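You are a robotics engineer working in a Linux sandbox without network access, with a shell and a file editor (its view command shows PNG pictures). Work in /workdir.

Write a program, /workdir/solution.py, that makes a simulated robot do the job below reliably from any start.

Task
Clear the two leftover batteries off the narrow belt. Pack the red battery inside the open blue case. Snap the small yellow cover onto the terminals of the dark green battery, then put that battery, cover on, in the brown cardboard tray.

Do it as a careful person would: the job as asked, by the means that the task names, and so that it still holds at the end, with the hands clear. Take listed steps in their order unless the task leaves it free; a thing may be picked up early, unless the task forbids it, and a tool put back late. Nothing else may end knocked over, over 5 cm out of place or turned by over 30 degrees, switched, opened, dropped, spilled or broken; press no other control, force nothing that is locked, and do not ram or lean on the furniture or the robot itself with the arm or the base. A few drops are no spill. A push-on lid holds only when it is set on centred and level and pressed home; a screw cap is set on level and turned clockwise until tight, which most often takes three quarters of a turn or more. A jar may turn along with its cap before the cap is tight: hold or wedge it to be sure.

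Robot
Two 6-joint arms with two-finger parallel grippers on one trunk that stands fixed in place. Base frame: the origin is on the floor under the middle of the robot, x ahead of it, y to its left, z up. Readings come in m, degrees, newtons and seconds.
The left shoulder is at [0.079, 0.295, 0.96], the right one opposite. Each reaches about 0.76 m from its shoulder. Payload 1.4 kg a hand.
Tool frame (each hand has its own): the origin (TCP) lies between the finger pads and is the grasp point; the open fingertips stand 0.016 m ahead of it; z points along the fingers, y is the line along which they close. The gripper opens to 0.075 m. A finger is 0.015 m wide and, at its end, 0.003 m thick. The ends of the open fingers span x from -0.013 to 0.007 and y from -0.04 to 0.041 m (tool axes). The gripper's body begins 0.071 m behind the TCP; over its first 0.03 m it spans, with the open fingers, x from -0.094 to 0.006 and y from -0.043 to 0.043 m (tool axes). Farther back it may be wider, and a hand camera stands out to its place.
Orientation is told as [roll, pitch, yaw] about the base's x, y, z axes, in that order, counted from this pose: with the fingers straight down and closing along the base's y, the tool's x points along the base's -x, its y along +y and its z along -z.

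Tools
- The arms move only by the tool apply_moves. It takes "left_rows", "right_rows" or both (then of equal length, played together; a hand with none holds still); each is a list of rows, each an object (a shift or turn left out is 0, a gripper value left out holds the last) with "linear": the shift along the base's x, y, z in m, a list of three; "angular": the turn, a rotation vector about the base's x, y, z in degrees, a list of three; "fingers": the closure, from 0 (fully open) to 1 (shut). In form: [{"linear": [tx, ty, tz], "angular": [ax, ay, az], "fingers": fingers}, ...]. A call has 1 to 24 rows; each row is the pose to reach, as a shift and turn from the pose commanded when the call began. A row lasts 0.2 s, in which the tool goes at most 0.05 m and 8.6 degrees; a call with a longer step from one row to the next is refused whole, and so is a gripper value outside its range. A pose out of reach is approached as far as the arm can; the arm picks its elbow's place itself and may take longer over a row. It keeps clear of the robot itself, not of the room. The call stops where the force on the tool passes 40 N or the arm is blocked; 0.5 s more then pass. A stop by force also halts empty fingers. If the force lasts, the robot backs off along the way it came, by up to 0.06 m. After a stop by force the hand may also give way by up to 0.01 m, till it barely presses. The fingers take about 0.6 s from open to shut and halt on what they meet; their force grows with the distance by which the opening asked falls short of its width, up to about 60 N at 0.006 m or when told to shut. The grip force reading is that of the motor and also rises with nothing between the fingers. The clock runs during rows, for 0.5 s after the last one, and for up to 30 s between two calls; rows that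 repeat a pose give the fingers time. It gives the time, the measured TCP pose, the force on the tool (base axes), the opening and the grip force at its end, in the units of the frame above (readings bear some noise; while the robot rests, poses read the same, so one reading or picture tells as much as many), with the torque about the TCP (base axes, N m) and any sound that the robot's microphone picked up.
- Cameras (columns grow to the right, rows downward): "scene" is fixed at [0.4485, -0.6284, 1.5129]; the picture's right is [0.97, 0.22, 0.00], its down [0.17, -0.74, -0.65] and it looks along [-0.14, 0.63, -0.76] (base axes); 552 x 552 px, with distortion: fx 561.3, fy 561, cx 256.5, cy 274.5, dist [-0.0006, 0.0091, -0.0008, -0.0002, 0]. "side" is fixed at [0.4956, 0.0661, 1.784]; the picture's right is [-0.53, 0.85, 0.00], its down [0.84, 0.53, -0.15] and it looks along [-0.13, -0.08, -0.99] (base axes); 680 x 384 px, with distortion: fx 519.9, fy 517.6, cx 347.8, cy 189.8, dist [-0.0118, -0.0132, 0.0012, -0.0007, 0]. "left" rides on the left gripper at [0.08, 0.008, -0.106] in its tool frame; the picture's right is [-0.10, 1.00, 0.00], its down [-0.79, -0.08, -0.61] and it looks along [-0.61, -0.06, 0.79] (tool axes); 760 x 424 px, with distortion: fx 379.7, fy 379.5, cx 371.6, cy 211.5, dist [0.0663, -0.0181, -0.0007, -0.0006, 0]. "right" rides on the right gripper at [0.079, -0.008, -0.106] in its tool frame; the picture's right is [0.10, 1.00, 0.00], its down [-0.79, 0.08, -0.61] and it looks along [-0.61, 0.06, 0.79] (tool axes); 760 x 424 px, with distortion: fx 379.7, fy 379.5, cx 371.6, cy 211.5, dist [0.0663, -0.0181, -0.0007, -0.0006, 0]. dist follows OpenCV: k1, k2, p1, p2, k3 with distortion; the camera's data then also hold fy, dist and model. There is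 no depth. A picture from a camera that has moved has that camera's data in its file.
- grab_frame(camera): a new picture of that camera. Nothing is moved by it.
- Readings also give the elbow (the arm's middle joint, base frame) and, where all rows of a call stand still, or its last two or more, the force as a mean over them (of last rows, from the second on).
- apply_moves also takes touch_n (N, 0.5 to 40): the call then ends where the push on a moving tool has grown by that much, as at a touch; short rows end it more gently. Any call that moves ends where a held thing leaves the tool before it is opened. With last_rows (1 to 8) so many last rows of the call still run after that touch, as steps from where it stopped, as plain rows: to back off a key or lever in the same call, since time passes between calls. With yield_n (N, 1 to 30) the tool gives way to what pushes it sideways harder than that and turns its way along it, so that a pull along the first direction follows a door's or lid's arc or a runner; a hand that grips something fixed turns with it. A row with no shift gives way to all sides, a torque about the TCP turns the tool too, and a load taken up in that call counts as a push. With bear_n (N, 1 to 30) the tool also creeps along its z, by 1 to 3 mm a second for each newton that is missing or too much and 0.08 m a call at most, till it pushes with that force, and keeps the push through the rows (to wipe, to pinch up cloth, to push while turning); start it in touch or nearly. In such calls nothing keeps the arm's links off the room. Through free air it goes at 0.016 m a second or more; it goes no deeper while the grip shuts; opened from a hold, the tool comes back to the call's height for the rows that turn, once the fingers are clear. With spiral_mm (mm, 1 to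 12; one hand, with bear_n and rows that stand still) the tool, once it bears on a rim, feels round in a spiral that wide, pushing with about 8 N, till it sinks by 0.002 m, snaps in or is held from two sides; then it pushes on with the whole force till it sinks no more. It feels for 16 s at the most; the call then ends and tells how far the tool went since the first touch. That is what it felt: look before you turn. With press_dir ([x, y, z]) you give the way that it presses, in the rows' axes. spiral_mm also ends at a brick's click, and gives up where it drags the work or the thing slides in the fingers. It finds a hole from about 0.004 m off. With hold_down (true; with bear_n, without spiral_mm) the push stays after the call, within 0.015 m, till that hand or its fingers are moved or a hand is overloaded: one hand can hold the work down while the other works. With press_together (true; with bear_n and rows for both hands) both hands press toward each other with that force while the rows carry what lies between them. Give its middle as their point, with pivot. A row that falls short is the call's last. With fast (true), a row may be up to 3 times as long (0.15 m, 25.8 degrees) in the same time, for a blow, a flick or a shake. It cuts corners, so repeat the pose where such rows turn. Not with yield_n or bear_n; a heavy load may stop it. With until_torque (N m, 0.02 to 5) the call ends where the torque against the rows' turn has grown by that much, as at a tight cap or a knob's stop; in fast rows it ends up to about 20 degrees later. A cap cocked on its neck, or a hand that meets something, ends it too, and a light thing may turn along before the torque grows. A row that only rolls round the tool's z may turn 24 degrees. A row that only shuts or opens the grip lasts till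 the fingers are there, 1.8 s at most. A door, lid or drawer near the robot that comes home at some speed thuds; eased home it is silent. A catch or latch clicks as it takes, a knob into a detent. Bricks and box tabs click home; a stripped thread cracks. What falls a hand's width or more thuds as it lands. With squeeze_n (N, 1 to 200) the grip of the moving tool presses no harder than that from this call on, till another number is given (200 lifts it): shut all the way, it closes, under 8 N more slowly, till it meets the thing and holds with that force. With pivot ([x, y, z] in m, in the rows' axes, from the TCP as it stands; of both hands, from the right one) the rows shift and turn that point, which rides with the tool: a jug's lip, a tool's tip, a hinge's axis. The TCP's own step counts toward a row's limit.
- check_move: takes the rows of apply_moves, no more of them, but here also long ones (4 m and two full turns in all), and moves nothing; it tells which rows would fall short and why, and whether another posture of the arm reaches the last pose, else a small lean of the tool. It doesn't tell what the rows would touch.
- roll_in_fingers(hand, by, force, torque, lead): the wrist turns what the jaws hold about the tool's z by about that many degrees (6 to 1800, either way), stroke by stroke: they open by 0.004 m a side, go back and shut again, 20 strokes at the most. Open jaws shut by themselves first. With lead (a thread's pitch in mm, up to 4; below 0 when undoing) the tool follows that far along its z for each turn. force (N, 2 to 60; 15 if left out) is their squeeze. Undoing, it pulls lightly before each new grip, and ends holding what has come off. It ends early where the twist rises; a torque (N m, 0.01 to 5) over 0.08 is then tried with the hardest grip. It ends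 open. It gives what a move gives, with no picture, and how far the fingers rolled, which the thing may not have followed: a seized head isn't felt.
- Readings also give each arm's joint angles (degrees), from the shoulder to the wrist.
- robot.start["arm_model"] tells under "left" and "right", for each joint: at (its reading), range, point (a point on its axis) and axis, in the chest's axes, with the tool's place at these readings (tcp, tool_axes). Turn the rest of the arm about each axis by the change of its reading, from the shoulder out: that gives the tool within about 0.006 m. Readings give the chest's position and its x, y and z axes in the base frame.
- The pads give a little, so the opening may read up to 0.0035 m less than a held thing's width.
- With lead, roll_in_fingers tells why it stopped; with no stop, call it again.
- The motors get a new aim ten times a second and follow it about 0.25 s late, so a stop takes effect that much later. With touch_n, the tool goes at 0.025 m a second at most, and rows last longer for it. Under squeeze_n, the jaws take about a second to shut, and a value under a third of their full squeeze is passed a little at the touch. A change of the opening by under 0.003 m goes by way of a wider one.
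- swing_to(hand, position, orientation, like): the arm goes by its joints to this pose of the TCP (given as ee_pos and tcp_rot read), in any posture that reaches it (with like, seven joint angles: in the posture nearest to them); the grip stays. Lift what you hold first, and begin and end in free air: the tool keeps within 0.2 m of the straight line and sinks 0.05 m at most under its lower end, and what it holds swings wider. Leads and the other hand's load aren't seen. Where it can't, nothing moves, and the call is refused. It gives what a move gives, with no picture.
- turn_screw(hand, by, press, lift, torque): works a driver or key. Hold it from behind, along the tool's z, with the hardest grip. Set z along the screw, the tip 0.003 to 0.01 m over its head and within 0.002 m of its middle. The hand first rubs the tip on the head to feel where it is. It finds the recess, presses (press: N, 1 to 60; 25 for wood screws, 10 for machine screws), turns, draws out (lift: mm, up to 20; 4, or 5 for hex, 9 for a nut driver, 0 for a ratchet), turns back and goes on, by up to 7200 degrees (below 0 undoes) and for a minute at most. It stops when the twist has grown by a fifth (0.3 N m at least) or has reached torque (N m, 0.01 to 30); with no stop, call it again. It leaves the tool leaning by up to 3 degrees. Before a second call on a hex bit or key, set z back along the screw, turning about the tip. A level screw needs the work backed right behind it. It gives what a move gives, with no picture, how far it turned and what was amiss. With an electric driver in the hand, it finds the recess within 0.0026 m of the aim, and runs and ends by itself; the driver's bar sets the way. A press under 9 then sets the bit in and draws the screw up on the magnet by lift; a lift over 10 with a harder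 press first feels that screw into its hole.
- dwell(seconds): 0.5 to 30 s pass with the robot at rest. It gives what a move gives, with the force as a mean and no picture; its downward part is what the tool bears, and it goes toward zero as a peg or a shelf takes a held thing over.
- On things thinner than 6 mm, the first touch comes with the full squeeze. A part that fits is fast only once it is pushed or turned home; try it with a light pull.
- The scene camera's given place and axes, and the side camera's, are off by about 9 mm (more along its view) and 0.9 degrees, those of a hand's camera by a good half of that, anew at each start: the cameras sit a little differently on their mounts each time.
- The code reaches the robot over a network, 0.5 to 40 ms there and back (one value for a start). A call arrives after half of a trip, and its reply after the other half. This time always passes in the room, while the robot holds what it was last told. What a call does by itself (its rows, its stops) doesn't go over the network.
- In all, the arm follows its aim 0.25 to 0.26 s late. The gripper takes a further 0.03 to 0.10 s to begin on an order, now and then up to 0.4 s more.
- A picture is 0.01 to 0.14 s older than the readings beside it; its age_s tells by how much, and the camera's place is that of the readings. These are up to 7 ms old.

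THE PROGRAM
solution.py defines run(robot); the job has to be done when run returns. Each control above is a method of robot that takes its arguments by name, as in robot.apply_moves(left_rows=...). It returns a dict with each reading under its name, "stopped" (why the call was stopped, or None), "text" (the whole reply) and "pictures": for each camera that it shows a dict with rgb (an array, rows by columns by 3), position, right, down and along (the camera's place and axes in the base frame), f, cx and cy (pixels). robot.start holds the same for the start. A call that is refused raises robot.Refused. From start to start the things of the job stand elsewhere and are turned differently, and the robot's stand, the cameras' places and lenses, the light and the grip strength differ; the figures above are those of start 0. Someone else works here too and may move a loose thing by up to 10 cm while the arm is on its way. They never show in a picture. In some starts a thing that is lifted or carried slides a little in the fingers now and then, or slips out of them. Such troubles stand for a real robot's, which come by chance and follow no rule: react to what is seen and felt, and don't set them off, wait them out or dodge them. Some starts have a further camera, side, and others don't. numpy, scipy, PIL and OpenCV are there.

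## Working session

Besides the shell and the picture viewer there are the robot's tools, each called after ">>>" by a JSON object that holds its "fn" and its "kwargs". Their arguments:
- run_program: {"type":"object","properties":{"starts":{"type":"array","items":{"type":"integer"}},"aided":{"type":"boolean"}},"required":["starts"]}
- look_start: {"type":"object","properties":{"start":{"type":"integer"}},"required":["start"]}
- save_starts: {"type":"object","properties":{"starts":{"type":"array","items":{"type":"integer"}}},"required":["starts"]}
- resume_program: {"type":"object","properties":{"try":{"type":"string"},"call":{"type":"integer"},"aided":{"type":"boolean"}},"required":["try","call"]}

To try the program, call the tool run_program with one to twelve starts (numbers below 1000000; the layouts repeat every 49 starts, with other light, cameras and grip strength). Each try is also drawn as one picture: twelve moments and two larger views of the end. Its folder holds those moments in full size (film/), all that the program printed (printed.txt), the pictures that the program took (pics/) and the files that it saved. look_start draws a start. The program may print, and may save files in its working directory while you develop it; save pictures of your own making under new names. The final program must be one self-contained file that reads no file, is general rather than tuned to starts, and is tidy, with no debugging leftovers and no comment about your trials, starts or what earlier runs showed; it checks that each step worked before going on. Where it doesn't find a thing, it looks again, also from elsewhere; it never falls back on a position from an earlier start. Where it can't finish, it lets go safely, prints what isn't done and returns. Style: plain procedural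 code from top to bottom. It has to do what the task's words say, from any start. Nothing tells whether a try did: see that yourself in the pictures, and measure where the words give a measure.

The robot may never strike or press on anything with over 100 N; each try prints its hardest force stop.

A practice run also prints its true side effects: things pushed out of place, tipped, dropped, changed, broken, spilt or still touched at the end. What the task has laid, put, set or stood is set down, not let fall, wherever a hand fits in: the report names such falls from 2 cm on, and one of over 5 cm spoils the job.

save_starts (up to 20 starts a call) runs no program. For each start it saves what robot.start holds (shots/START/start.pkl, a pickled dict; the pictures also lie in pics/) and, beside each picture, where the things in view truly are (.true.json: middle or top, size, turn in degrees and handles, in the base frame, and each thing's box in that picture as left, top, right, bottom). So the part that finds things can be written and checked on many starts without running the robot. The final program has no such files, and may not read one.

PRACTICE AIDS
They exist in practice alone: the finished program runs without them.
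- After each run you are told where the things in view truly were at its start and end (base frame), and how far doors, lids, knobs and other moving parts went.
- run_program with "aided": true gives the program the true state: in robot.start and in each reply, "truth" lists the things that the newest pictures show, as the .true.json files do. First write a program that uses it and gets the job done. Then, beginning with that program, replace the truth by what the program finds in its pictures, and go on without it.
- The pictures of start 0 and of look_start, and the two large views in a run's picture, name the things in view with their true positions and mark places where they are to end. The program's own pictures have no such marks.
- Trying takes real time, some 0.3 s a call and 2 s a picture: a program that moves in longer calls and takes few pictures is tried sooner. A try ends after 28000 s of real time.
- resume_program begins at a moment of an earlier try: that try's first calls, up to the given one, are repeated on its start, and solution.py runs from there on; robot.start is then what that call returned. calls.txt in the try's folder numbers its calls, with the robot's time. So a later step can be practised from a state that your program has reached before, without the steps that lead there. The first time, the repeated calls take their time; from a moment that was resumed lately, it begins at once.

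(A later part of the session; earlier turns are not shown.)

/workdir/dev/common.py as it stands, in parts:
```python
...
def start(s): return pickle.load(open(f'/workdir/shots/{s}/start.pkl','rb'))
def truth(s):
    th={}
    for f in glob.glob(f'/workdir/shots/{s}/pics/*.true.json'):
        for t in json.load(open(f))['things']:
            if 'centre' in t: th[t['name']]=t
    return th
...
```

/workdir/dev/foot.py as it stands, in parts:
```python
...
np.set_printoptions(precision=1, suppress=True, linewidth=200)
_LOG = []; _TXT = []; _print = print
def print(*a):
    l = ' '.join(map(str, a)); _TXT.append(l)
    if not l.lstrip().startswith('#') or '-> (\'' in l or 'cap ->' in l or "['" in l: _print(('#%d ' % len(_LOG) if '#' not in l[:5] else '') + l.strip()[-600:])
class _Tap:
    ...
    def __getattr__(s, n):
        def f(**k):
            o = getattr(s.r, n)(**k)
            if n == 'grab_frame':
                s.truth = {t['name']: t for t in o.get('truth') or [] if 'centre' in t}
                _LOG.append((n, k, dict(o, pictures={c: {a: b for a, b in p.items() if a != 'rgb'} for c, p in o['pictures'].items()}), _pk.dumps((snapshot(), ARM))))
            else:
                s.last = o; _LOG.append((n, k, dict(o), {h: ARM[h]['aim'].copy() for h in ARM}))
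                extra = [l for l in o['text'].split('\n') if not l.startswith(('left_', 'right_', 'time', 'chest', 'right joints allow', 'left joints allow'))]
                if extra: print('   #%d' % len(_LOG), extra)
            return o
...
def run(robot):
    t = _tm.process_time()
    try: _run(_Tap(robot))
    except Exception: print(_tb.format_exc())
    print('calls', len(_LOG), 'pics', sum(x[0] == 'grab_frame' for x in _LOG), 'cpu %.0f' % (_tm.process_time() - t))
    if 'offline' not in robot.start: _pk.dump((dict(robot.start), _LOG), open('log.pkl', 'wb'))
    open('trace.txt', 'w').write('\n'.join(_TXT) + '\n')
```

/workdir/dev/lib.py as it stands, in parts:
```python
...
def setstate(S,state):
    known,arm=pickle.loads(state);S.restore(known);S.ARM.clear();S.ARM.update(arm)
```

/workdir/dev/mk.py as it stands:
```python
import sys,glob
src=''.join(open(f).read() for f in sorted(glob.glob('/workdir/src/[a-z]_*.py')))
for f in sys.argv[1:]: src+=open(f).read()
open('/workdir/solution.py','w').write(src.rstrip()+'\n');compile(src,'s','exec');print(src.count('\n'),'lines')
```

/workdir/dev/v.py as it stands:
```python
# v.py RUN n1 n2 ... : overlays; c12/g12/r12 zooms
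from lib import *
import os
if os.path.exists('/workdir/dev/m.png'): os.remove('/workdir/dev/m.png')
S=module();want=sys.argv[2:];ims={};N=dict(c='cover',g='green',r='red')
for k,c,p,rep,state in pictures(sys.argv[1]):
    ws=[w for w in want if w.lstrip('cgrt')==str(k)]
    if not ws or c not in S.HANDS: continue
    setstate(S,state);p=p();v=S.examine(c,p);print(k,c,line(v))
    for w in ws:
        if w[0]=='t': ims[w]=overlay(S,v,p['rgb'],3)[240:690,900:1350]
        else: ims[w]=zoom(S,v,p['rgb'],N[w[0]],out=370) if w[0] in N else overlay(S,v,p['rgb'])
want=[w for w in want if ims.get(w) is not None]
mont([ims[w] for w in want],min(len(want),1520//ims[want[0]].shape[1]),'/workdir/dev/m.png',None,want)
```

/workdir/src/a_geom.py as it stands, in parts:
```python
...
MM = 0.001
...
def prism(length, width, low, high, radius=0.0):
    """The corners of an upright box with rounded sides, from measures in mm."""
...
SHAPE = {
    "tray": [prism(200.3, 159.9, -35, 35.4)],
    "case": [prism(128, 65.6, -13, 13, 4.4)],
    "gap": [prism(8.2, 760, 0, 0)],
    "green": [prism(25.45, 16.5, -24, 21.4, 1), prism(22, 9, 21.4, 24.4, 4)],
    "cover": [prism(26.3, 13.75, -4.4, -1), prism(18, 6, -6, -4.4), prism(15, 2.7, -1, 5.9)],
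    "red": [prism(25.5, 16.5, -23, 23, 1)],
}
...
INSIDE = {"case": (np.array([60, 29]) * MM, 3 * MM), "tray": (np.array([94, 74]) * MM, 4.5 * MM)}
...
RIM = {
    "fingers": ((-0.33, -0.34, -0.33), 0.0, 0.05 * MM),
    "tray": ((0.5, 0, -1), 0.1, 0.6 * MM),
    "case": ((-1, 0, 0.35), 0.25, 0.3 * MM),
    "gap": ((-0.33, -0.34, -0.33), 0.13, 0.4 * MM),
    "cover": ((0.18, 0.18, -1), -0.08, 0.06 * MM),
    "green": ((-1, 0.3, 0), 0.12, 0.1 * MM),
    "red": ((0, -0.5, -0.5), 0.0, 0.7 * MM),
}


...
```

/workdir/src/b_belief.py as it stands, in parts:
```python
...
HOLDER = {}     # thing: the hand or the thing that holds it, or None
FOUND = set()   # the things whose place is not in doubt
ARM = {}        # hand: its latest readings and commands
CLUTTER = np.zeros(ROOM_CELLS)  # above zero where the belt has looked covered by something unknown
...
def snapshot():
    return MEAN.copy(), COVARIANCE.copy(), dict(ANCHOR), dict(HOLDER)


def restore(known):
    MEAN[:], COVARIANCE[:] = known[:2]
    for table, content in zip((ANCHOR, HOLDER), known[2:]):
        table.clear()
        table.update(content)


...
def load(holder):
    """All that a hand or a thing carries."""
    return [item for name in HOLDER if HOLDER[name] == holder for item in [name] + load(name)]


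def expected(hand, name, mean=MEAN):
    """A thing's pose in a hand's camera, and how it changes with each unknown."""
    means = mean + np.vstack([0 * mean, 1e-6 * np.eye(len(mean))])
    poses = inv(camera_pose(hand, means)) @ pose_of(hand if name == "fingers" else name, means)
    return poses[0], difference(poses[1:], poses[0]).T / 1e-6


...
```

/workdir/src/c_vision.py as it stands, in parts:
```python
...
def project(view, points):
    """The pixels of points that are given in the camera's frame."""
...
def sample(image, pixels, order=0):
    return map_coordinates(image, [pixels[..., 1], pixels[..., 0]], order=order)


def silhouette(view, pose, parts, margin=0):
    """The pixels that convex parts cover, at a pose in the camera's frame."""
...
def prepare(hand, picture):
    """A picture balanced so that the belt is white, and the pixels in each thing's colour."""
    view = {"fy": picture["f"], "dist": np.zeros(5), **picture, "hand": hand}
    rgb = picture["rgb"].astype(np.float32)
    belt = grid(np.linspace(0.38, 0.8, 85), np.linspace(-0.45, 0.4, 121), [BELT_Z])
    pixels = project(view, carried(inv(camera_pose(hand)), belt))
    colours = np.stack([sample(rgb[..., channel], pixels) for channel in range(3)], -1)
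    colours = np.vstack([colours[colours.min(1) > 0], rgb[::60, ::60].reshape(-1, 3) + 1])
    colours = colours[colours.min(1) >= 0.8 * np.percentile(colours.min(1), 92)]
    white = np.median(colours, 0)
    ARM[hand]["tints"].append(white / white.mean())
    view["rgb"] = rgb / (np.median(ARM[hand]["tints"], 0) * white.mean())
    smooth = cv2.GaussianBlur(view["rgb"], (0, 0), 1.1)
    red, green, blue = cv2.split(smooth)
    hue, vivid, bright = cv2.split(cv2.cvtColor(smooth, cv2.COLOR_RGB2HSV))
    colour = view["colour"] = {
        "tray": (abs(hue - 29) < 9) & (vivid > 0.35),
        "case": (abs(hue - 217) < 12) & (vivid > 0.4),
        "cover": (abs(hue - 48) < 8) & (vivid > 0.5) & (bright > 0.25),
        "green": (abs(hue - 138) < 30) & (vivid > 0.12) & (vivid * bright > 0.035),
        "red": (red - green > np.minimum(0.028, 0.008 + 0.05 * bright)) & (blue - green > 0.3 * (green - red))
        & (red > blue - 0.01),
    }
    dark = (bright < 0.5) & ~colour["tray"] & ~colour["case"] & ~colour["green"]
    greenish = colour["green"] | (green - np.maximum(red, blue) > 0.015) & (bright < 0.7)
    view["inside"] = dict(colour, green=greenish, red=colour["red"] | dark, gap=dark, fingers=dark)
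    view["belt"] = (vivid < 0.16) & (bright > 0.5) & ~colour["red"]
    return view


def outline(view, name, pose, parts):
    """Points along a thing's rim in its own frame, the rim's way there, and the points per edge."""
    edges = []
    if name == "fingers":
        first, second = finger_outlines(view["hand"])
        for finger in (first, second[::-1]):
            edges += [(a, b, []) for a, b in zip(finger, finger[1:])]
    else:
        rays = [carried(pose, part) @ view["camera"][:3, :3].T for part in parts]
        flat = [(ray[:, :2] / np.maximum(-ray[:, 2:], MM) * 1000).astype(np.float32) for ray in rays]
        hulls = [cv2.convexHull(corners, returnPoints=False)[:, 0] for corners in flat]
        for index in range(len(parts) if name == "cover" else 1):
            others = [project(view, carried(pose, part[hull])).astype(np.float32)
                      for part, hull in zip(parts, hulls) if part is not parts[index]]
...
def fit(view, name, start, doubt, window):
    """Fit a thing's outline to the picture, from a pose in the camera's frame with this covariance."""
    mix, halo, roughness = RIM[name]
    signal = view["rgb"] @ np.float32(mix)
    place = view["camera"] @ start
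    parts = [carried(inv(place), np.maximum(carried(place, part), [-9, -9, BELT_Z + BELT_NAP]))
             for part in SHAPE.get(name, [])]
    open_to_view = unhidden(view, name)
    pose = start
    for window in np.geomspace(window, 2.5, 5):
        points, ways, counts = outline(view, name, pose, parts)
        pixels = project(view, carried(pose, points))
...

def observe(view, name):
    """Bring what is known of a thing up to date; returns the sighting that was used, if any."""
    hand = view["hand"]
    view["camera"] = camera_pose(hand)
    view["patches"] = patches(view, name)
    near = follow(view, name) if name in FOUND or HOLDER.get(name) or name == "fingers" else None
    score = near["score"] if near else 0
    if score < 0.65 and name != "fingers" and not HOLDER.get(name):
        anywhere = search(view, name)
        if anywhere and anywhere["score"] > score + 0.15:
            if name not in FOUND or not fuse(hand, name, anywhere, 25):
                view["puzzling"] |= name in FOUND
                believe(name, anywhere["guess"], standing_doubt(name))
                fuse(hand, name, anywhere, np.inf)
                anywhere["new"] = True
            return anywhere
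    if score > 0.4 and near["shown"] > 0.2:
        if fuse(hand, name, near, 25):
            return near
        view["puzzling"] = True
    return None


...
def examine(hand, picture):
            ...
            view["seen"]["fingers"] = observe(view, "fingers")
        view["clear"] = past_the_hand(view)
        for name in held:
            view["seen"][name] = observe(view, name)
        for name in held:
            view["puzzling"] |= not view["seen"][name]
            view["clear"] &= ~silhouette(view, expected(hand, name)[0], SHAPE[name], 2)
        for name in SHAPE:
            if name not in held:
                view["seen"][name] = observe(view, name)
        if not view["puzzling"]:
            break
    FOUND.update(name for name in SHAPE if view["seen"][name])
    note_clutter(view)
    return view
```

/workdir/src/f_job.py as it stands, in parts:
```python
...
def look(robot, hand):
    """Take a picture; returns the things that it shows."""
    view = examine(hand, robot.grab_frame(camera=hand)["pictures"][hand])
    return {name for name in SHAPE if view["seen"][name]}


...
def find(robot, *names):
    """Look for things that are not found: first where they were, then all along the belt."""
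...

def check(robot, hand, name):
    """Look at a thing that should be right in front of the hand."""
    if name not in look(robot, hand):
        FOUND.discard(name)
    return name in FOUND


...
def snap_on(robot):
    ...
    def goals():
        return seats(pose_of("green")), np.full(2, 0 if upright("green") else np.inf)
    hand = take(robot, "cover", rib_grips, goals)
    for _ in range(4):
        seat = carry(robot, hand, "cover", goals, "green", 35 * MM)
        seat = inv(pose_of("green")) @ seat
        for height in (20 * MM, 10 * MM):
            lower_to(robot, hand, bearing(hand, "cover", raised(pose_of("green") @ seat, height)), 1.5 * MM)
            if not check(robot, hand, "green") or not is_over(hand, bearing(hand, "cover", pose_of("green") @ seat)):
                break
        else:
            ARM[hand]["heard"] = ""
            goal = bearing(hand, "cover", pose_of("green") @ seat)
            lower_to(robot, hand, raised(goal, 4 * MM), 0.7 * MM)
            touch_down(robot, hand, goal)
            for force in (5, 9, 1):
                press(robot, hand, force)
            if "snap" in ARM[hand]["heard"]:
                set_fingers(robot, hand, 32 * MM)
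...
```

```bash
cd /workdir/dev; export OMP_NUM_THREADS=1; head -42 ../runs/011_start26/trace.txt | cut -c1-170
```

```text
   #0 l [ 2.2 -0.6  3.4] tra 100,97/46 s0 NEW gre 87,72/100 s0 NEW cov 89,65/90 s0 NEW red 100,82/100 s0 NEW
   #0 r [ 5.2 11.   2. ] tra 99,95/61 s1 cas 82,94/100 s1 NEW gap 91,100/55 s1 NEW gre 100,80/88 s0 cov 100,79/100 s0 red 93,88/100 s0
   #3 r [ 7.7 -4.5 -5.5] tra 98,99/43 s3 gap 100,100/36 s1 cov 100,88/100 s2 red 89,92/100 s1
   #5 r [-5.4 -2.6  1.9] tra 99,75/79 s3 gap 100,100/28 s2 gre 100,86/100 s1 cov 93,86/78 s0 red 91,92/100 s1
   #8 l [0.6 0.9 3.6] cas 78,97/77 s2 gap 100,100/45 s1 gre 95,89/66 s0 red 97,85/100 s1
   #10 l [ 0.2 -0.9 -3.2] cas 82,98/95 s3 gap 100,100/49 s0 red 100,84/100 s1
#10 best_grip -> red 5.3 left w46 (0.540 -0.019 0.755 h-13 t30)
#10 best_grip -> red 5.3 left w46 (0.540 -0.019 0.755 h-13 t30)
   #12 l [-3.3 -3.5 -0.3] tra 94,97/34 s5 gap 100,100/43 s1 red 89,94/100 s0
#12 best_grip -> red 4.6 left w46 (0.540 -0.020 0.755 h-13 t30)
#16 lower_to -> [-2.  0. -1.] push 0 Fz 0.3
   #17 l [-0.3 -0.2 -0.1] tra 69,96/32 s0 gap 100,100/39 s0 red 71,92/100 s0
#25 lower_to -> [0.5 0.8 0.3] push 2 Fz -0.6
   #26 l [-0.1 -0.1 -0.2] tra 68,95/29 s0 gap 96,100/33 s0 red 67,91/100 s0
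   #30 l [ 0.2  0.3 -0.1] red 99,96/73 s3 tra 69,96/32 s0 gap 100,100/30 s0
#30 take -> opening 47.5
#30 best_goal -> (0.509 0.212 0.758 h-11 t28)
   #32 l [ 1.3 -1.9 -1.1] red 100,95/75 s1 cas 85,98/81 s2 gap 84,100/52 s4
#32 best_goal -> (0.509 0.210 0.758 h-11 t28)
#36 lower_to -> [ 1.8 -0.1  0.4] push 1 Fz 0.3
   #37 l [ 0.1 -0.1 -0.2] red 93,88/75 s0 cas 85,97/90 s1 gap 52,100/49 s0
#42 lower_to -> [ 0.2 -0.3  0.7] push 5 Fz 1.2
#47 touch_down -> [ 3.5 -0.8 -0.1] push 11 Fz 5.4
   #51 l [-0.   0.2  0.2] cas 96,97/82 s0 gap 86,100/61 s2
   #54 l [0.5 1.7 0.4] LOOSE tra 96,94/22 s0 cas 78,97/98 s3 gap 85,100/41 s0 gre 71,84/100 s3
   #56 l [-0.1 -1.5 -0.3] cas 82,96/100 s1 gap 88,100/50 s0
   #58 l [ 0.5 -0.3  0.4] cas 72,94/99 s2 gap 87,100/63 s4
   #60 l [-0.7 -0.3  0.2] cas 80,70/64 s2 gap 86,100/36 s1
   #62 l [-0.7  0.9 -0.3] cas 78,97/81 s2 gap 92,100/32 s0 gre 64,84/100 s1 cov 100,78/100 s2
   #64 l [-0.6 -0.6  0.2] cas 82,97/95 s2 gap 100,100/55 s0
   #67 r [-0.2  0.6 -0.2] tra 97,99/34 s0 gap 95,100/48 s0 gre 100,94/100 s0 cov 100,89/100 s1
   #69 r [-0.  -0.1 -0.4] tra 99,88/57 s0 cas 83,95/78 s0 gap 83,100/44 s0 gre 100,89/95 s1 cov 100,88/100 s0
   #71 r [-0.4  1.2  0.4] tra 99,87/76 s2 cov 100,85/100 s1
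   #74 l [ 1.2 -0.9  0.9] cas 92,98/62 s4 gap 81,100/39 s0
   #76 l [ 0.3 -0.3 -0.6] cas 77,97/91 s3 gap 100,100/44 s1
   #78 l [ 0.4 -0.7 -1.1] tra 96,96/27 s2 cas 72,95/90 s8 gap 92,100/65 s0 gre 96,94/63 s17 cov 96,88/100 s7
   #81 r [-0.7 -1.8 -0.5] gap 98,100/63 s1 gre 89,93/100 s1 cov 100,90/83 s3
   #83 r [0.6 0.7 0. ] tra 99,99/48 s1 cas 100,91/27 s0 gap 100,100/26 s0 gre 76,90/100 s4 cov 100,85/100 s1
   #85 r [-0.4 -0.1  0.4] tra 99,98/75 s1 gap 100,100/24 s2 cov 100,83/100 s0
   #88 l [-0.8  0.8  0.4] cas 71,87/67 s1 gap 87,100/38 s0 gre 70,80/45 s9
   #90 l [-0.8  0.2 -0.2] cas 72,86/56 s2 gap 84,100/54 s1
   #92 l [-0.7  0.6  0.2] cas 80,95/65 s3 gap 66,100/44 s1 gre 91,78/100 s-0 cov 100,64/100 s1
```

```bash
cd /workdir/dev; export OMP_NUM_THREADS=1; python3 - <<'E'
f='/workdir/dev/foot.py';s=open(f).read()
s=s.replace("            o = getattr(s.r, n)(**k)\n","            if sum(x[0] == 'grab_frame' for x in _LOG) > _MAXPICS: raise RuntimeError('picture budget')\n            o = getattr(s.r, n)(**k)\n").replace("_LOG = [];","_MAXPICS = 85; _LOG = [];")
s=s.replace("print(_tb.format_exc())","print(' < '.join('%s:%d' % (f.name, f.lineno) for f in _tb.extract_tb(e.__traceback__)[::-1] if f.name != 'f'), repr(e))").replace("except Exception: print(' <","except Exception as e: print(' <")
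open(f,'w').write(s)
E
python3 v.py 26 r12 r17 r26 r30 r37 r51 r54 r56
```

```text
12 left fin 73,100/100 s0 red 99,93/100 s0 NEW
17 left fin 75,100/100 s2 red 89,93/100 s1*
26 left fin 76,100/100 s2 red 67,91/100 s0
30 left red 99,96/73 s3
37 left red 93,88/75 s0 cas 84,97/89 s0 NEW
51 left fin 68,100/100 s1 cas 96,97/82 s0
54 left fin 90,100/100 s1 cas 77,97/98 s2 gre 65,82/100 s0 NEW red 55,76/59 s0
56 left fin 74,100/100 s0 cas 82,96/100 s1 red 72,71/74 s1
```

View /workdir/dev/m.png

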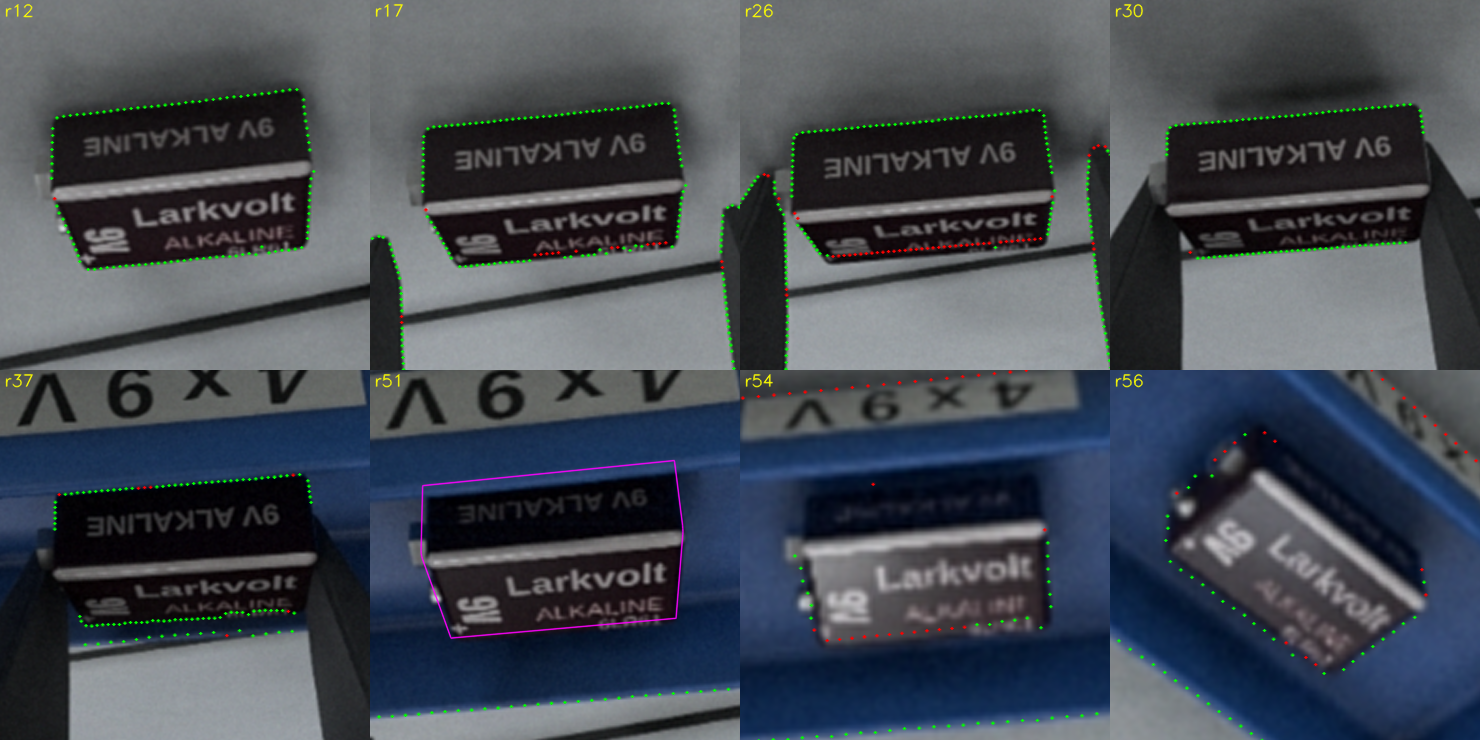

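```bash
cd /workdir/dev; export OMP_NUM_THREADS=1; cat > ed.py <<'E'
def sub(f,a,b):
    f=f if '/' in f else '/workdir/src/'+f
    s=open(f).read();assert s.count(a)==1,(f,a,s.count(a));open(f,'w').write(s.replace(a,b))
E
python3 - <<'E'
from ed import sub
from common import truth
print({n:t['size'] for n,t in truth(0).items()})
sub('a_geom.py','"red": [prism(25.5, 16.5, -23, 23, 1)],','"red": [prism(25.5, 17.5, -23, 23, 1.2)],')
sub('a_geom.py','''    "red": ((0, -0.5, -0.5), 0.0, 0.7 * MM),
''','''    "red": ((0, -0.5, -0.5), 0.0, 0.7 * MM),
    "packed": ((0.75, 0, -1), 0.0, 1.0 * MM),     # the red battery against the case
''')
sub('c_vision.py','''    mix, halo, roughness = RIM[name]
''','''    packed = name == "red" and sample(view["mouth"], project(view, start[None, :3, 3]))[0]
    mix, halo, roughness = RIM["packed" if packed else name]
''')
sub('c_vision.py','''    view["belt"] = (vivid < 0.16) & (bright > 0.5) & ~colour["red"]
    return view
''','''    view["belt"] = (vivid < 0.16) & (bright > 0.5) & ~colour["red"]
    view["blueness"], view["mouth"] = blue - red, np.zeros(dark.shape, bool)
    return view


def peer_into_case(view):
    """Blue light tints the red battery in the case: there, all that is less blue counts as red."""
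    colour = view["colour"]
    top = SHAPE["case"][0][:, 2].max() / MM
    mouth = silhouette(view, expected(view["hand"], "case")[0], [prism(*INSIDE["case"][0] * 2 / MM, top, top)])
    blue = view["blueness"][mouth & colour["case"] & view["clear"]]
    if len(blue) > 100:
        dull = (view["blueness"] < 0.45 * np.median(blue)) & ~colour["green"] & ~colour["cover"]
        colour["red"][mouth] = view["inside"]["red"][mouth] = dull[mouth]
        colour["case"][mouth] &= ~dull[mouth]
        view["mouth"] = mouth
''')
sub('c_vision.py','''            if name not in held:
                view["seen"][name] = observe(view, name)
''','''            if name not in held:
                view["seen"][name] = observe(view, name)
            if name == "case" and view["seen"][name]:
                peer_into_case(view)
''')
sub('/workdir/dev/foot.py','_pk.dumps((snapshot(), ARM))','_pk.dumps((snapshot(), ARM, FOUND, np.int16(CLUTTER)))')
sub('/workdir/dev/lib.py','known,arm=pickle.loads(state);S.restore(known);','known,arm,*more=pickle.loads(state);S.restore(known);S.FOUND.clear();S.FOUND.update(more[0] if more else known[2]);S.CLUTTER[:]=more[1] if more else 0;')
E
python3 v.py 26 r26 r51 r54 r56 r58 r62 r64 r76; cat ../runs/011_start0/trace.txt | cut -c1-150 | tail -n +7
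```

```text
{'block battery': [0.026, 0.048, 0.017], 'used battery': [0.026, 0.017, 0.048], 'terminal cover': [0.026, 0.014, 0.012], 'battery case': [0.128, 0.066, 0.026], 'shipping tray': [0.2, 0.16, 0.07], 'tape measure': [0.072, 0.032, 0.067]}
26 left fin 76,100/100 s2 tra 68,95/29 s0 gap 96,100/33 s0 red 100,96/100 s4*
51 left fin 68,100/100 s1 cas 96,97/82 s0 gap 86,100/61 s2 red 94,96/65 s0
54 left LOOSE fin 90,100/100 s1 tra 96,94/22 s0 cas 78,97/98 s3 gap 85,100/41 s0 gre 71,84/100 s3 red 82,94/89 s0
56 left fin 74,100/100 s0 cas 82,96/100 s1 gap 88,100/50 s0 red 89,93/100 s1
58 left fin 93,100/100 s0 cas 72,94/99 s2 gap 87,100/63 s4 red 77,90/65 s0
62 left fin 84,100/100 s0 cas 78,97/81 s2 gap 92,100/32 s0 gre 64,84/100 s1 cov 100,78/100 s2 red 100,92/100 s0
64 left fin 84,100/100 s0 cas 82,97/95 s2 gap 100,100/55 s0 red 92,94/96 s0
76 left fin 73,100/100 s0 cas 77,97/91 s3 gap 100,100/44 s1 red 71,93/92 s0
#10 best_grip -> red 5.9 left w26 (0.489 0.087 0.756 h-10 t20)
#10 best_grip -> red 5.9 left w26 (0.489 0.087 0.756 h-10 t20)
   #12 l [-4.4 -1.   1.6] tra 100,94/22 s2 gap 100,100/45 s0 gre 64,95/54 s5 cov 100,86/43 s4 red 85,90/91 s0
#12 best_grip -> red 5.1 left w26 (0.489 0.085 0.756 h-10 t20)
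#15 lower_to -> [-1.1  0.4 -0.4] push 3 Fz 1.2
   #16 l [0.  0.  0.8] gap 100,100/41 s1 gre 70,95/68 s4 red 66,85/86 s0
#19 lower_to -> [-0.2  0.8  0.2] push 6 Fz 1.4
   #20 l [-0.3  0.3  0.1] gap 100,100/39 s0 gre 70,94/83 s3 red 63,77/92 s0
   #24 l [-0.1  0.5 -0.4] red 82,91/54 s1 gap 100,100/38 s0 gre 74,95/62 s1
#24 take -> opening 25.4
#24 best_goal -> (0.457 0.336 0.759 h-15 t20)
   #26 l [ 1.5 -2.3  0.2] red 98,95/58 s0 cas 94,98/84 s11 gap 95,100/45 s1 gre 100,90/37 s1
#26 best_goal -> (0.456 0.334 0.758 h-16 t21)
#27 lower_to -> [-2.3  0.6  2. ] push 4 Fz 2.1
   #28 l [-0.1 -0.1 -0.5] red 50,91/29 s0 cas 90,97/87 s2 gap 100,100/41 s2
#32 lower_to -> [0.2 0.8 1.5] push 0 Fz 2.1
#39 touch_down -> [ 3.4 -0.2  0.7] push 10 Fz 4.9
   #43 l [ 0.6 -0.3 -0. ] cas 94,98/83 s3 gap 95,100/50 s0
   #46 l [-1.1  0.  -0.2] cas 98,97/94 s2 gap 100,100/40 s0 gre 90,89/100 s1
   #48 l [-0.2  0.1  0.5] cas 96,95/100 s3 gap 93,100/34 s0
   #50 l [ 0.6 -0.7  0.4] cas 83,94/98 s2 gap 100,100/44 s0
   #52 l [-0.2  0.1 -0.4] cas 100,96/87 s0 gap 100,100/38 s0 gre 92,91/100 s1
   #54 l [-0.8  0.4  0.4] tra 97,97/28 s3 cas 93,95/92 s1 gap 100,100/34 s0 cov 100,77/100 s0
   #56 l [0.4 1.  0. ] tra 96,95/33 s1 cas 79,94/22 s2 gap 100,100/51 s0 gre 79,68/100 s6
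   #59 r [ 0.4  0.8 -0.3] tra 98,99/31 s1 cas 100,96/52 s1 gap 100,100/29 s0 cov 100,83/100 s1
   #61 r [-0.3 -0.2  0.2] tra 99,97/85 s1 gap 100,100/31 s0 gre 90,94/100 s0 cov 100,85/100 s2
   #63 r [-0.4  0.6 -0.1] tra 98,98/86 s1
   #66 l [ 2.  -1.6  0.5] cas 100,99/63 s8 gap 93,100/37 s0
   #68 l [-0.   0.2 -0.6] cas 98,98/97 s1 gap 95,100/52 s2 gre 100,71/74 s2
   #70 l [ 0.4  0.7 -0.7] tra 98,99/31 s1 gap 98,100/59 s1 gre 100,88/50 s7
   #73 r [-0.4 -0.2  1.3] tra 95,98/28 s1 gap 92,100/29 s0 gre 92,87/63 s0 cov 100,90/100 s4
   #75 r [ 0.4 -0.6 -0.2] LOOSE tra 97,99/62 s0 cas 86,96/52 s0 NEW gre 100,86/100 s0 cov 100,84/100 s2
   #77 r [ 0.  -0.1 -0.3] tra 98,99/69 s1 gap 90,100/26 s1
   #80 l [-1.8 -1.7 -0.8] cas 72,92/100 s13 gap 54,100/32 s1 cov 100,65/100 s6
   #82 l [-0.7  0.3  0.1] LOOSE cas 88,96/91 s10 gap 71,100/56 s2 gre 89,76/100 s1 red 63,82/81 s0 NEW
#82 deliver -> ('red', np.True_)
#82 best_grip -> cover 1.1 left w3 (0.427 -0.047 0.758 h-90 t15)
   #84 l [ 2.5  0.1 -1. ] tra 80,81/49 s3 cov 100,91/100 s7
#84 best_grip -> cover 0.4 left w3 (0.427 -0.047 0.758 h-90 t15)
#88 lower_to -> [-1.   0.3  2.1] push 6 Fz 0.5
   #89 l [ 0.3 -0.5 -0.5] tra 94,82/34 s1 cov 100,89/100 s7
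#93 lower_to -> [ 0.4 -0.1  1.1] push 4 Fz 2.1
   #94 l [0.2 0.1 0. ] tra 96,81/29 s0 cov 100,91/76 s2
#102 touch_down -> [0.2 0.2 0.6] push 12 Fz 2.5
   #107 l [-0.2  0.4 -0.2] cov 100,83/59 s2 tra 94,94/32 s1
#107 take -> opening 1.8
#107 best_goal -> (0.440 0.114 0.804 h-79 t13)
   #109 l [-0.1  0.7 -0.3] cov 100,79/56 s1 gap 96,100/34 s0 gre 100,93/100 s3
#109 best_goal -> (0.439 0.114 0.804 h-79 t13)
#116 lower_to -> [ 0.9 -0.1  0.2] push 5 Fz 1.1
   #117 l [ 0.2  0.3 -0.1] cov 86,83/56 s0 gap 100,100/33 s0 gre 100,96/83 s3
#122 lower_to -> [0.9 0.2 1.3] push 6 Fz 1.7
   #123 l [0.1 0.1 0.1] cov 65,87/52 s0 gap 100,100/31 s0 gre 100,97/70 s1
#128 lower_to -> [ 0.3 -0.5  0.5] push 3 Fz 0.7
   #132 ['heard: snap']
#135 touch_down -> [ 0.7 -0.7 -0.6] push 12 Fz 4.8
   #141 l [-0.2 -0.3 -0.1] gap 69,100/35 s0 gre 96,81/72 s1 cov 67,91/100 s4
#141 cap -> True
#143 best_grip -> green 2.5 right w16 (0.441 0.109 0.771 h99 t30)
#143 best_grip -> green 2.5 right w16 (0.441 0.109 0.771 h99 t30)
   #146 r [-0.5 -0.3 -1.2] LOOSE cas 58,92/79 s1 gap 100,100/29 s0 gre 99,91/88 s2
#146 best_grip -> green 1.8 right w16 (0.441 0.109 0.771 h98 t30)
#150 lower_to -> [-1.3  0.3  2.4] push 4 Fz 0.6
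   #151 r [ 0.6 -0.6 -0.1] LOOSE cas 88,86/47 s19* gap 93,100/36 s1 gre 94,93/89 s3
#155 lower_to -> [-0.  -1.  -0.6] push 5 Fz 0.6
   #156 r [ 0.3 -0.7 -0.1] gap 94,100/37 s0 gre 92,93/92 s2
   #160 r [ 0.9 -3.5 -1.5] LOOSE gre 94,89/47 s1 gap 97,100/38 s2
#160 take -> opening 16.3
#160 best_goal -> (0.471 -0.252 0.774 h1 t27)
   #162 r [0.9 3.1 1.6] gre 71,84/45 s0 cov 83,89/54 s16 tra 98,99/43 s1
#162 best_goal -> (0.474 -0.251 0.777 h1 t20)
#163 lower_to -> [-0.5 -0.4  0.3] push 0 Fz 0.3
   #164 r [ 0.3 -0.1  0.6] gre 96,83/51 s3 cov 50,82/55 s3 tra 91,100/28 s0
#168 lower_to -> [ 0.7 -0.1  1.9] push 3 Fz 0.8
#174 touch_down -> [1.4 0.  1.2] push 11 Fz 5.6
   #178 r [ 1.1 -1.3  0. ] LOOSE tra 94,100/37 s0 gre 97,43/69 s3
#178 deliver -> ('green', np.True_)
calls 181 pics 43 cpu 29
```

View /workdir/dev/m.png

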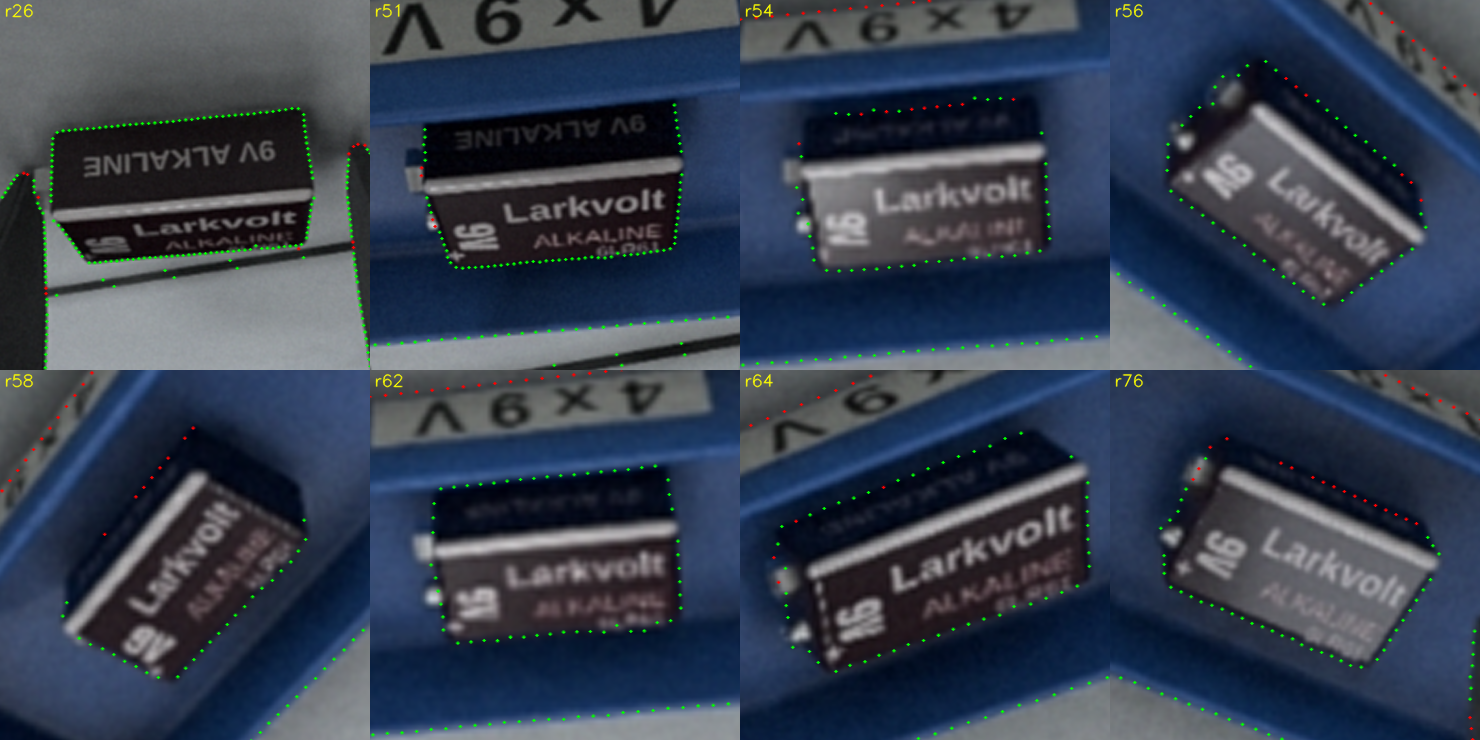

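```bash
cd /workdir/dev; export OMP_NUM_THREADS=1; python3 v.py 0 c109 c123 g141 g146 g156 g160 g164 g178
```

```text
109 left cov 100,79/56 s1 gap 96,100/34 s0 gre 100,93/100 s3
123 left cov 65,87/52 s0 gap 100,100/31 s0 gre 100,97/70 s1
141 left fin 87,100/100 s0 gap 69,100/35 s0 gre 96,81/72 s1 cov 67,91/100 s4
146 right LOOSE fin 43,100/100 s0 cas 58,92/79 s1 gap 100,100/29 s0 gre 99,91/88 s2 red 88,87/76 s2
156 right fin 52,100/100 s0 gap 94,100/37 s0 gre 92,93/92 s2
160 right LOOSE gre 94,89/47 s1 gap 97,100/38 s2
164 right gre 96,83/51 s3 cov 50,82/55 s3 tra 91,100/28 s0
178 right LOOSE fin 84,100/83 s0 tra 94,100/37 s0 gre 97,43/69 s3
```

View /workdir/dev/m.png

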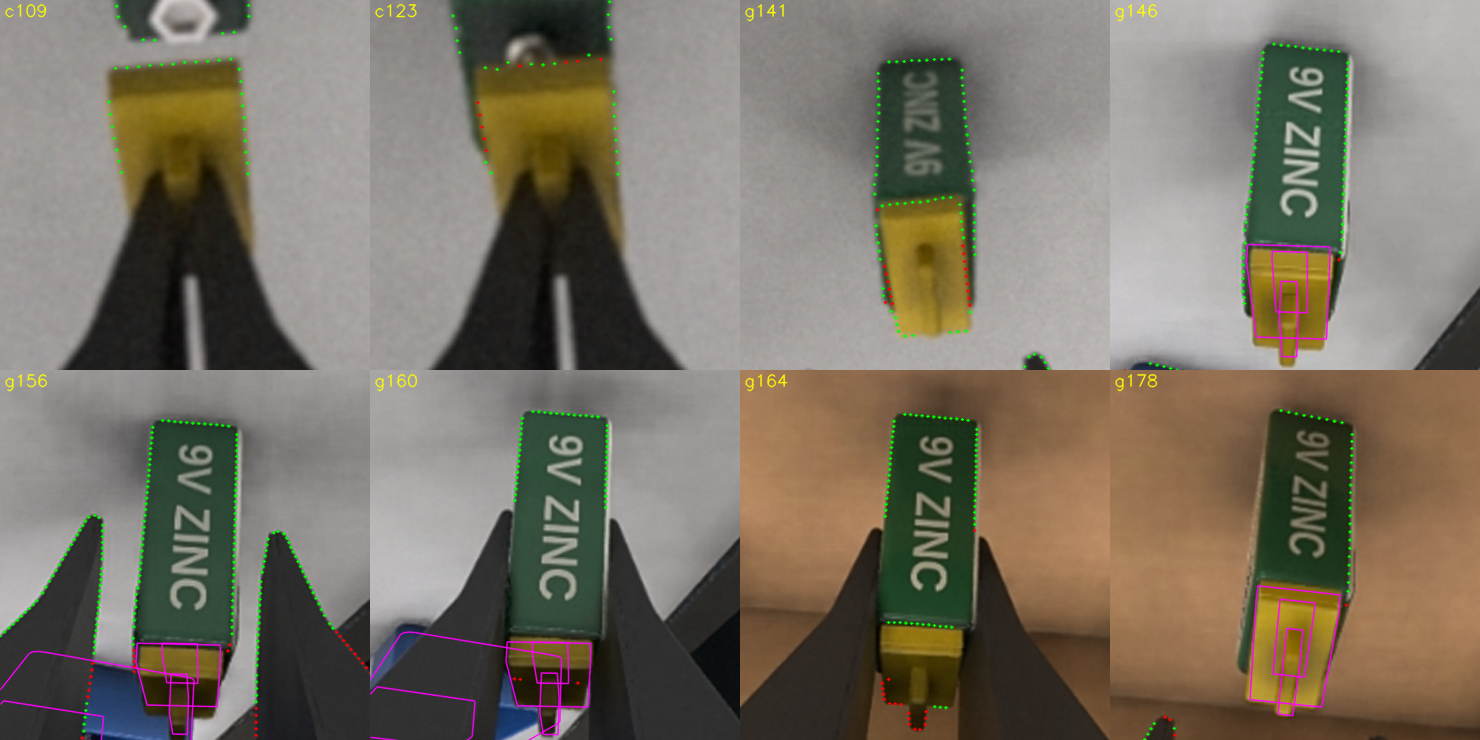

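```bash
cd /workdir/dev; export OMP_NUM_THREADS=1; python3 - <<'E'
from ed import sub
s=open('/workdir/src/c_vision.py').read()
a=s.index('def peer_into_case');b=s.index('def outline')
s=s[:a]+'''def peer_into(view, box):
    """A container's light tints its battery: in there, all that lacks the container's colour counts as that."""
    colour, (red, green, blue) = view["colour"], view["channels"]
    top = SHAPE[box][0][:, 2].max() / MM
    mouth = silhouette(view, expected(view["hand"], box)[0], [prism(*INSIDE[box][0] * 2 / MM, top, top)])
    lining = mouth & colour[box] & view["clear"]
    if lining.sum() < 100:
        return
    if box == "case":
        name, plain = "red", (blue - red < 0.45 * np.median((blue - red)[lining])) & ~colour["green"]
        view["mouth"] = mouth
    else:
        name, plain = "green", red < 1.1 * green
    colour[name][mouth] = view["inside"][name][mouth] = (plain & ~colour["cover"])[mouth]
    colour[box][mouth] &= ~plain[mouth]


'''+s[b:]
open('/workdir/src/c_vision.py','w').write(s)
sub('c_vision.py','''view["blueness"], view["mouth"] = blue - red, np''','''view["channels"], view["mouth"] = (red, green, blue), np''')
sub('c_vision.py','''            if name == "case" and view["seen"][name]:
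                peer_into_case(view)''','''            if name in INSIDE and (view["seen"][name] or name in FOUND):
                peer_into(view, name)''')
sub('c_vision.py','''    if lining.sum() < 100:''','''    if lining.sum() < 100 + 0.4 * (mouth & view["clear"]).sum():''')
sub('c_vision.py','(vivid > 0.5) & (bright > 0.25)','(vivid > 0.5) & (bright > 0.15)')
sub('c_vision.py','''def observe(view, name):
    """Bring what is known of a thing up to date; returns the sighting that was used, if any."""
    hand = view["hand"]
''','''def cover_shows(view):
    """Whether the picture is yellow where the cover is expected."""
    pose = expected(view["hand"], "cover")[0]
    shape = silhouette(view, pose, SHAPE["cover"]) & view["clear"]
    about = silhouette(view, pose, SHAPE["cover"], int(2 * MM * view["f"] / norm(pose[:3, 3]))) & view["clear"]
    return view["colour"]["cover"][about].sum() > 0.4 * shape.sum() + 30


def observe(view, name):
    """Bring what is known of a thing up to date; returns the sighting that was used, if any."""
    if HOLDER.get(name) == "green":
        return cover_shows(view) and dict(match=1, overlap=1, shown=1, surprise=0, rim=[], lost=[])
    hand = view["hand"]
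''')
sub('f_job.py','''                check(robot, hand, "green")
                return
''','''                check(robot, hand, "green", "cover")
                return
''')
sub('f_job.py','''def check(robot, hand, name):
    """Look at a thing that should be right in front of the hand."""
    if name not in look(robot, hand):
        FOUND.discard(name)
    return name in FOUND
''','''def check(robot, hand, *names):
    """Look at things that should be right in front of the hand; returns whether they are."""
    FOUND.difference_update(set(names) - look(robot, hand))
    return FOUND.issuperset(names)
''')
sub('f_job.py','''    check(robot, hand, name)
    find(robot, name)
''','''    check(robot, hand, name, *load(name))
    find(robot, name, *load(name))
''')
E
python3 v.py 0 g141 g146 g156 g160 g164 g178 r43 r46; python3 mk.py foot.py
```

```text
43 left fin 88,100/100 s0 cas 94,98/83 s3 gap 95,100/50 s0 red 71,92/74 s0
46 left fin 84,100/100 s0 cas 98,97/94 s2 gap 100,100/40 s0 gre 90,89/100 s1 red 100,92/71 s0
141 left fin 87,100/100 s0 gap 69,100/35 s0 gre 96,81/72 s1 cov 100,100/100 s0
146 right fin 43,100/100 s0 cas 56,92/80 s1 gap 100,100/29 s0 gre 99,91/88 s2 cov 100,100/100 s0 red 85,86/76 s2
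156 right fin 52,100/100 s0 cas 62,88/33 s2 gap 97,100/37 s1 gre 92,96/92 s0 cov 100,100/100 s0
160 right gre 100,95/44 s5 cov 100,100/100 s0 gap 94,100/38 s0
164 right gre 98,88/49 s3 cov 100,100/100 s0 tra 91,100/28 s0
178 right fin 84,100/83 s0 tra 93,100/37 s0 gre 100,94/69 s3 cov 100,100/100 s0
1307 lines
```

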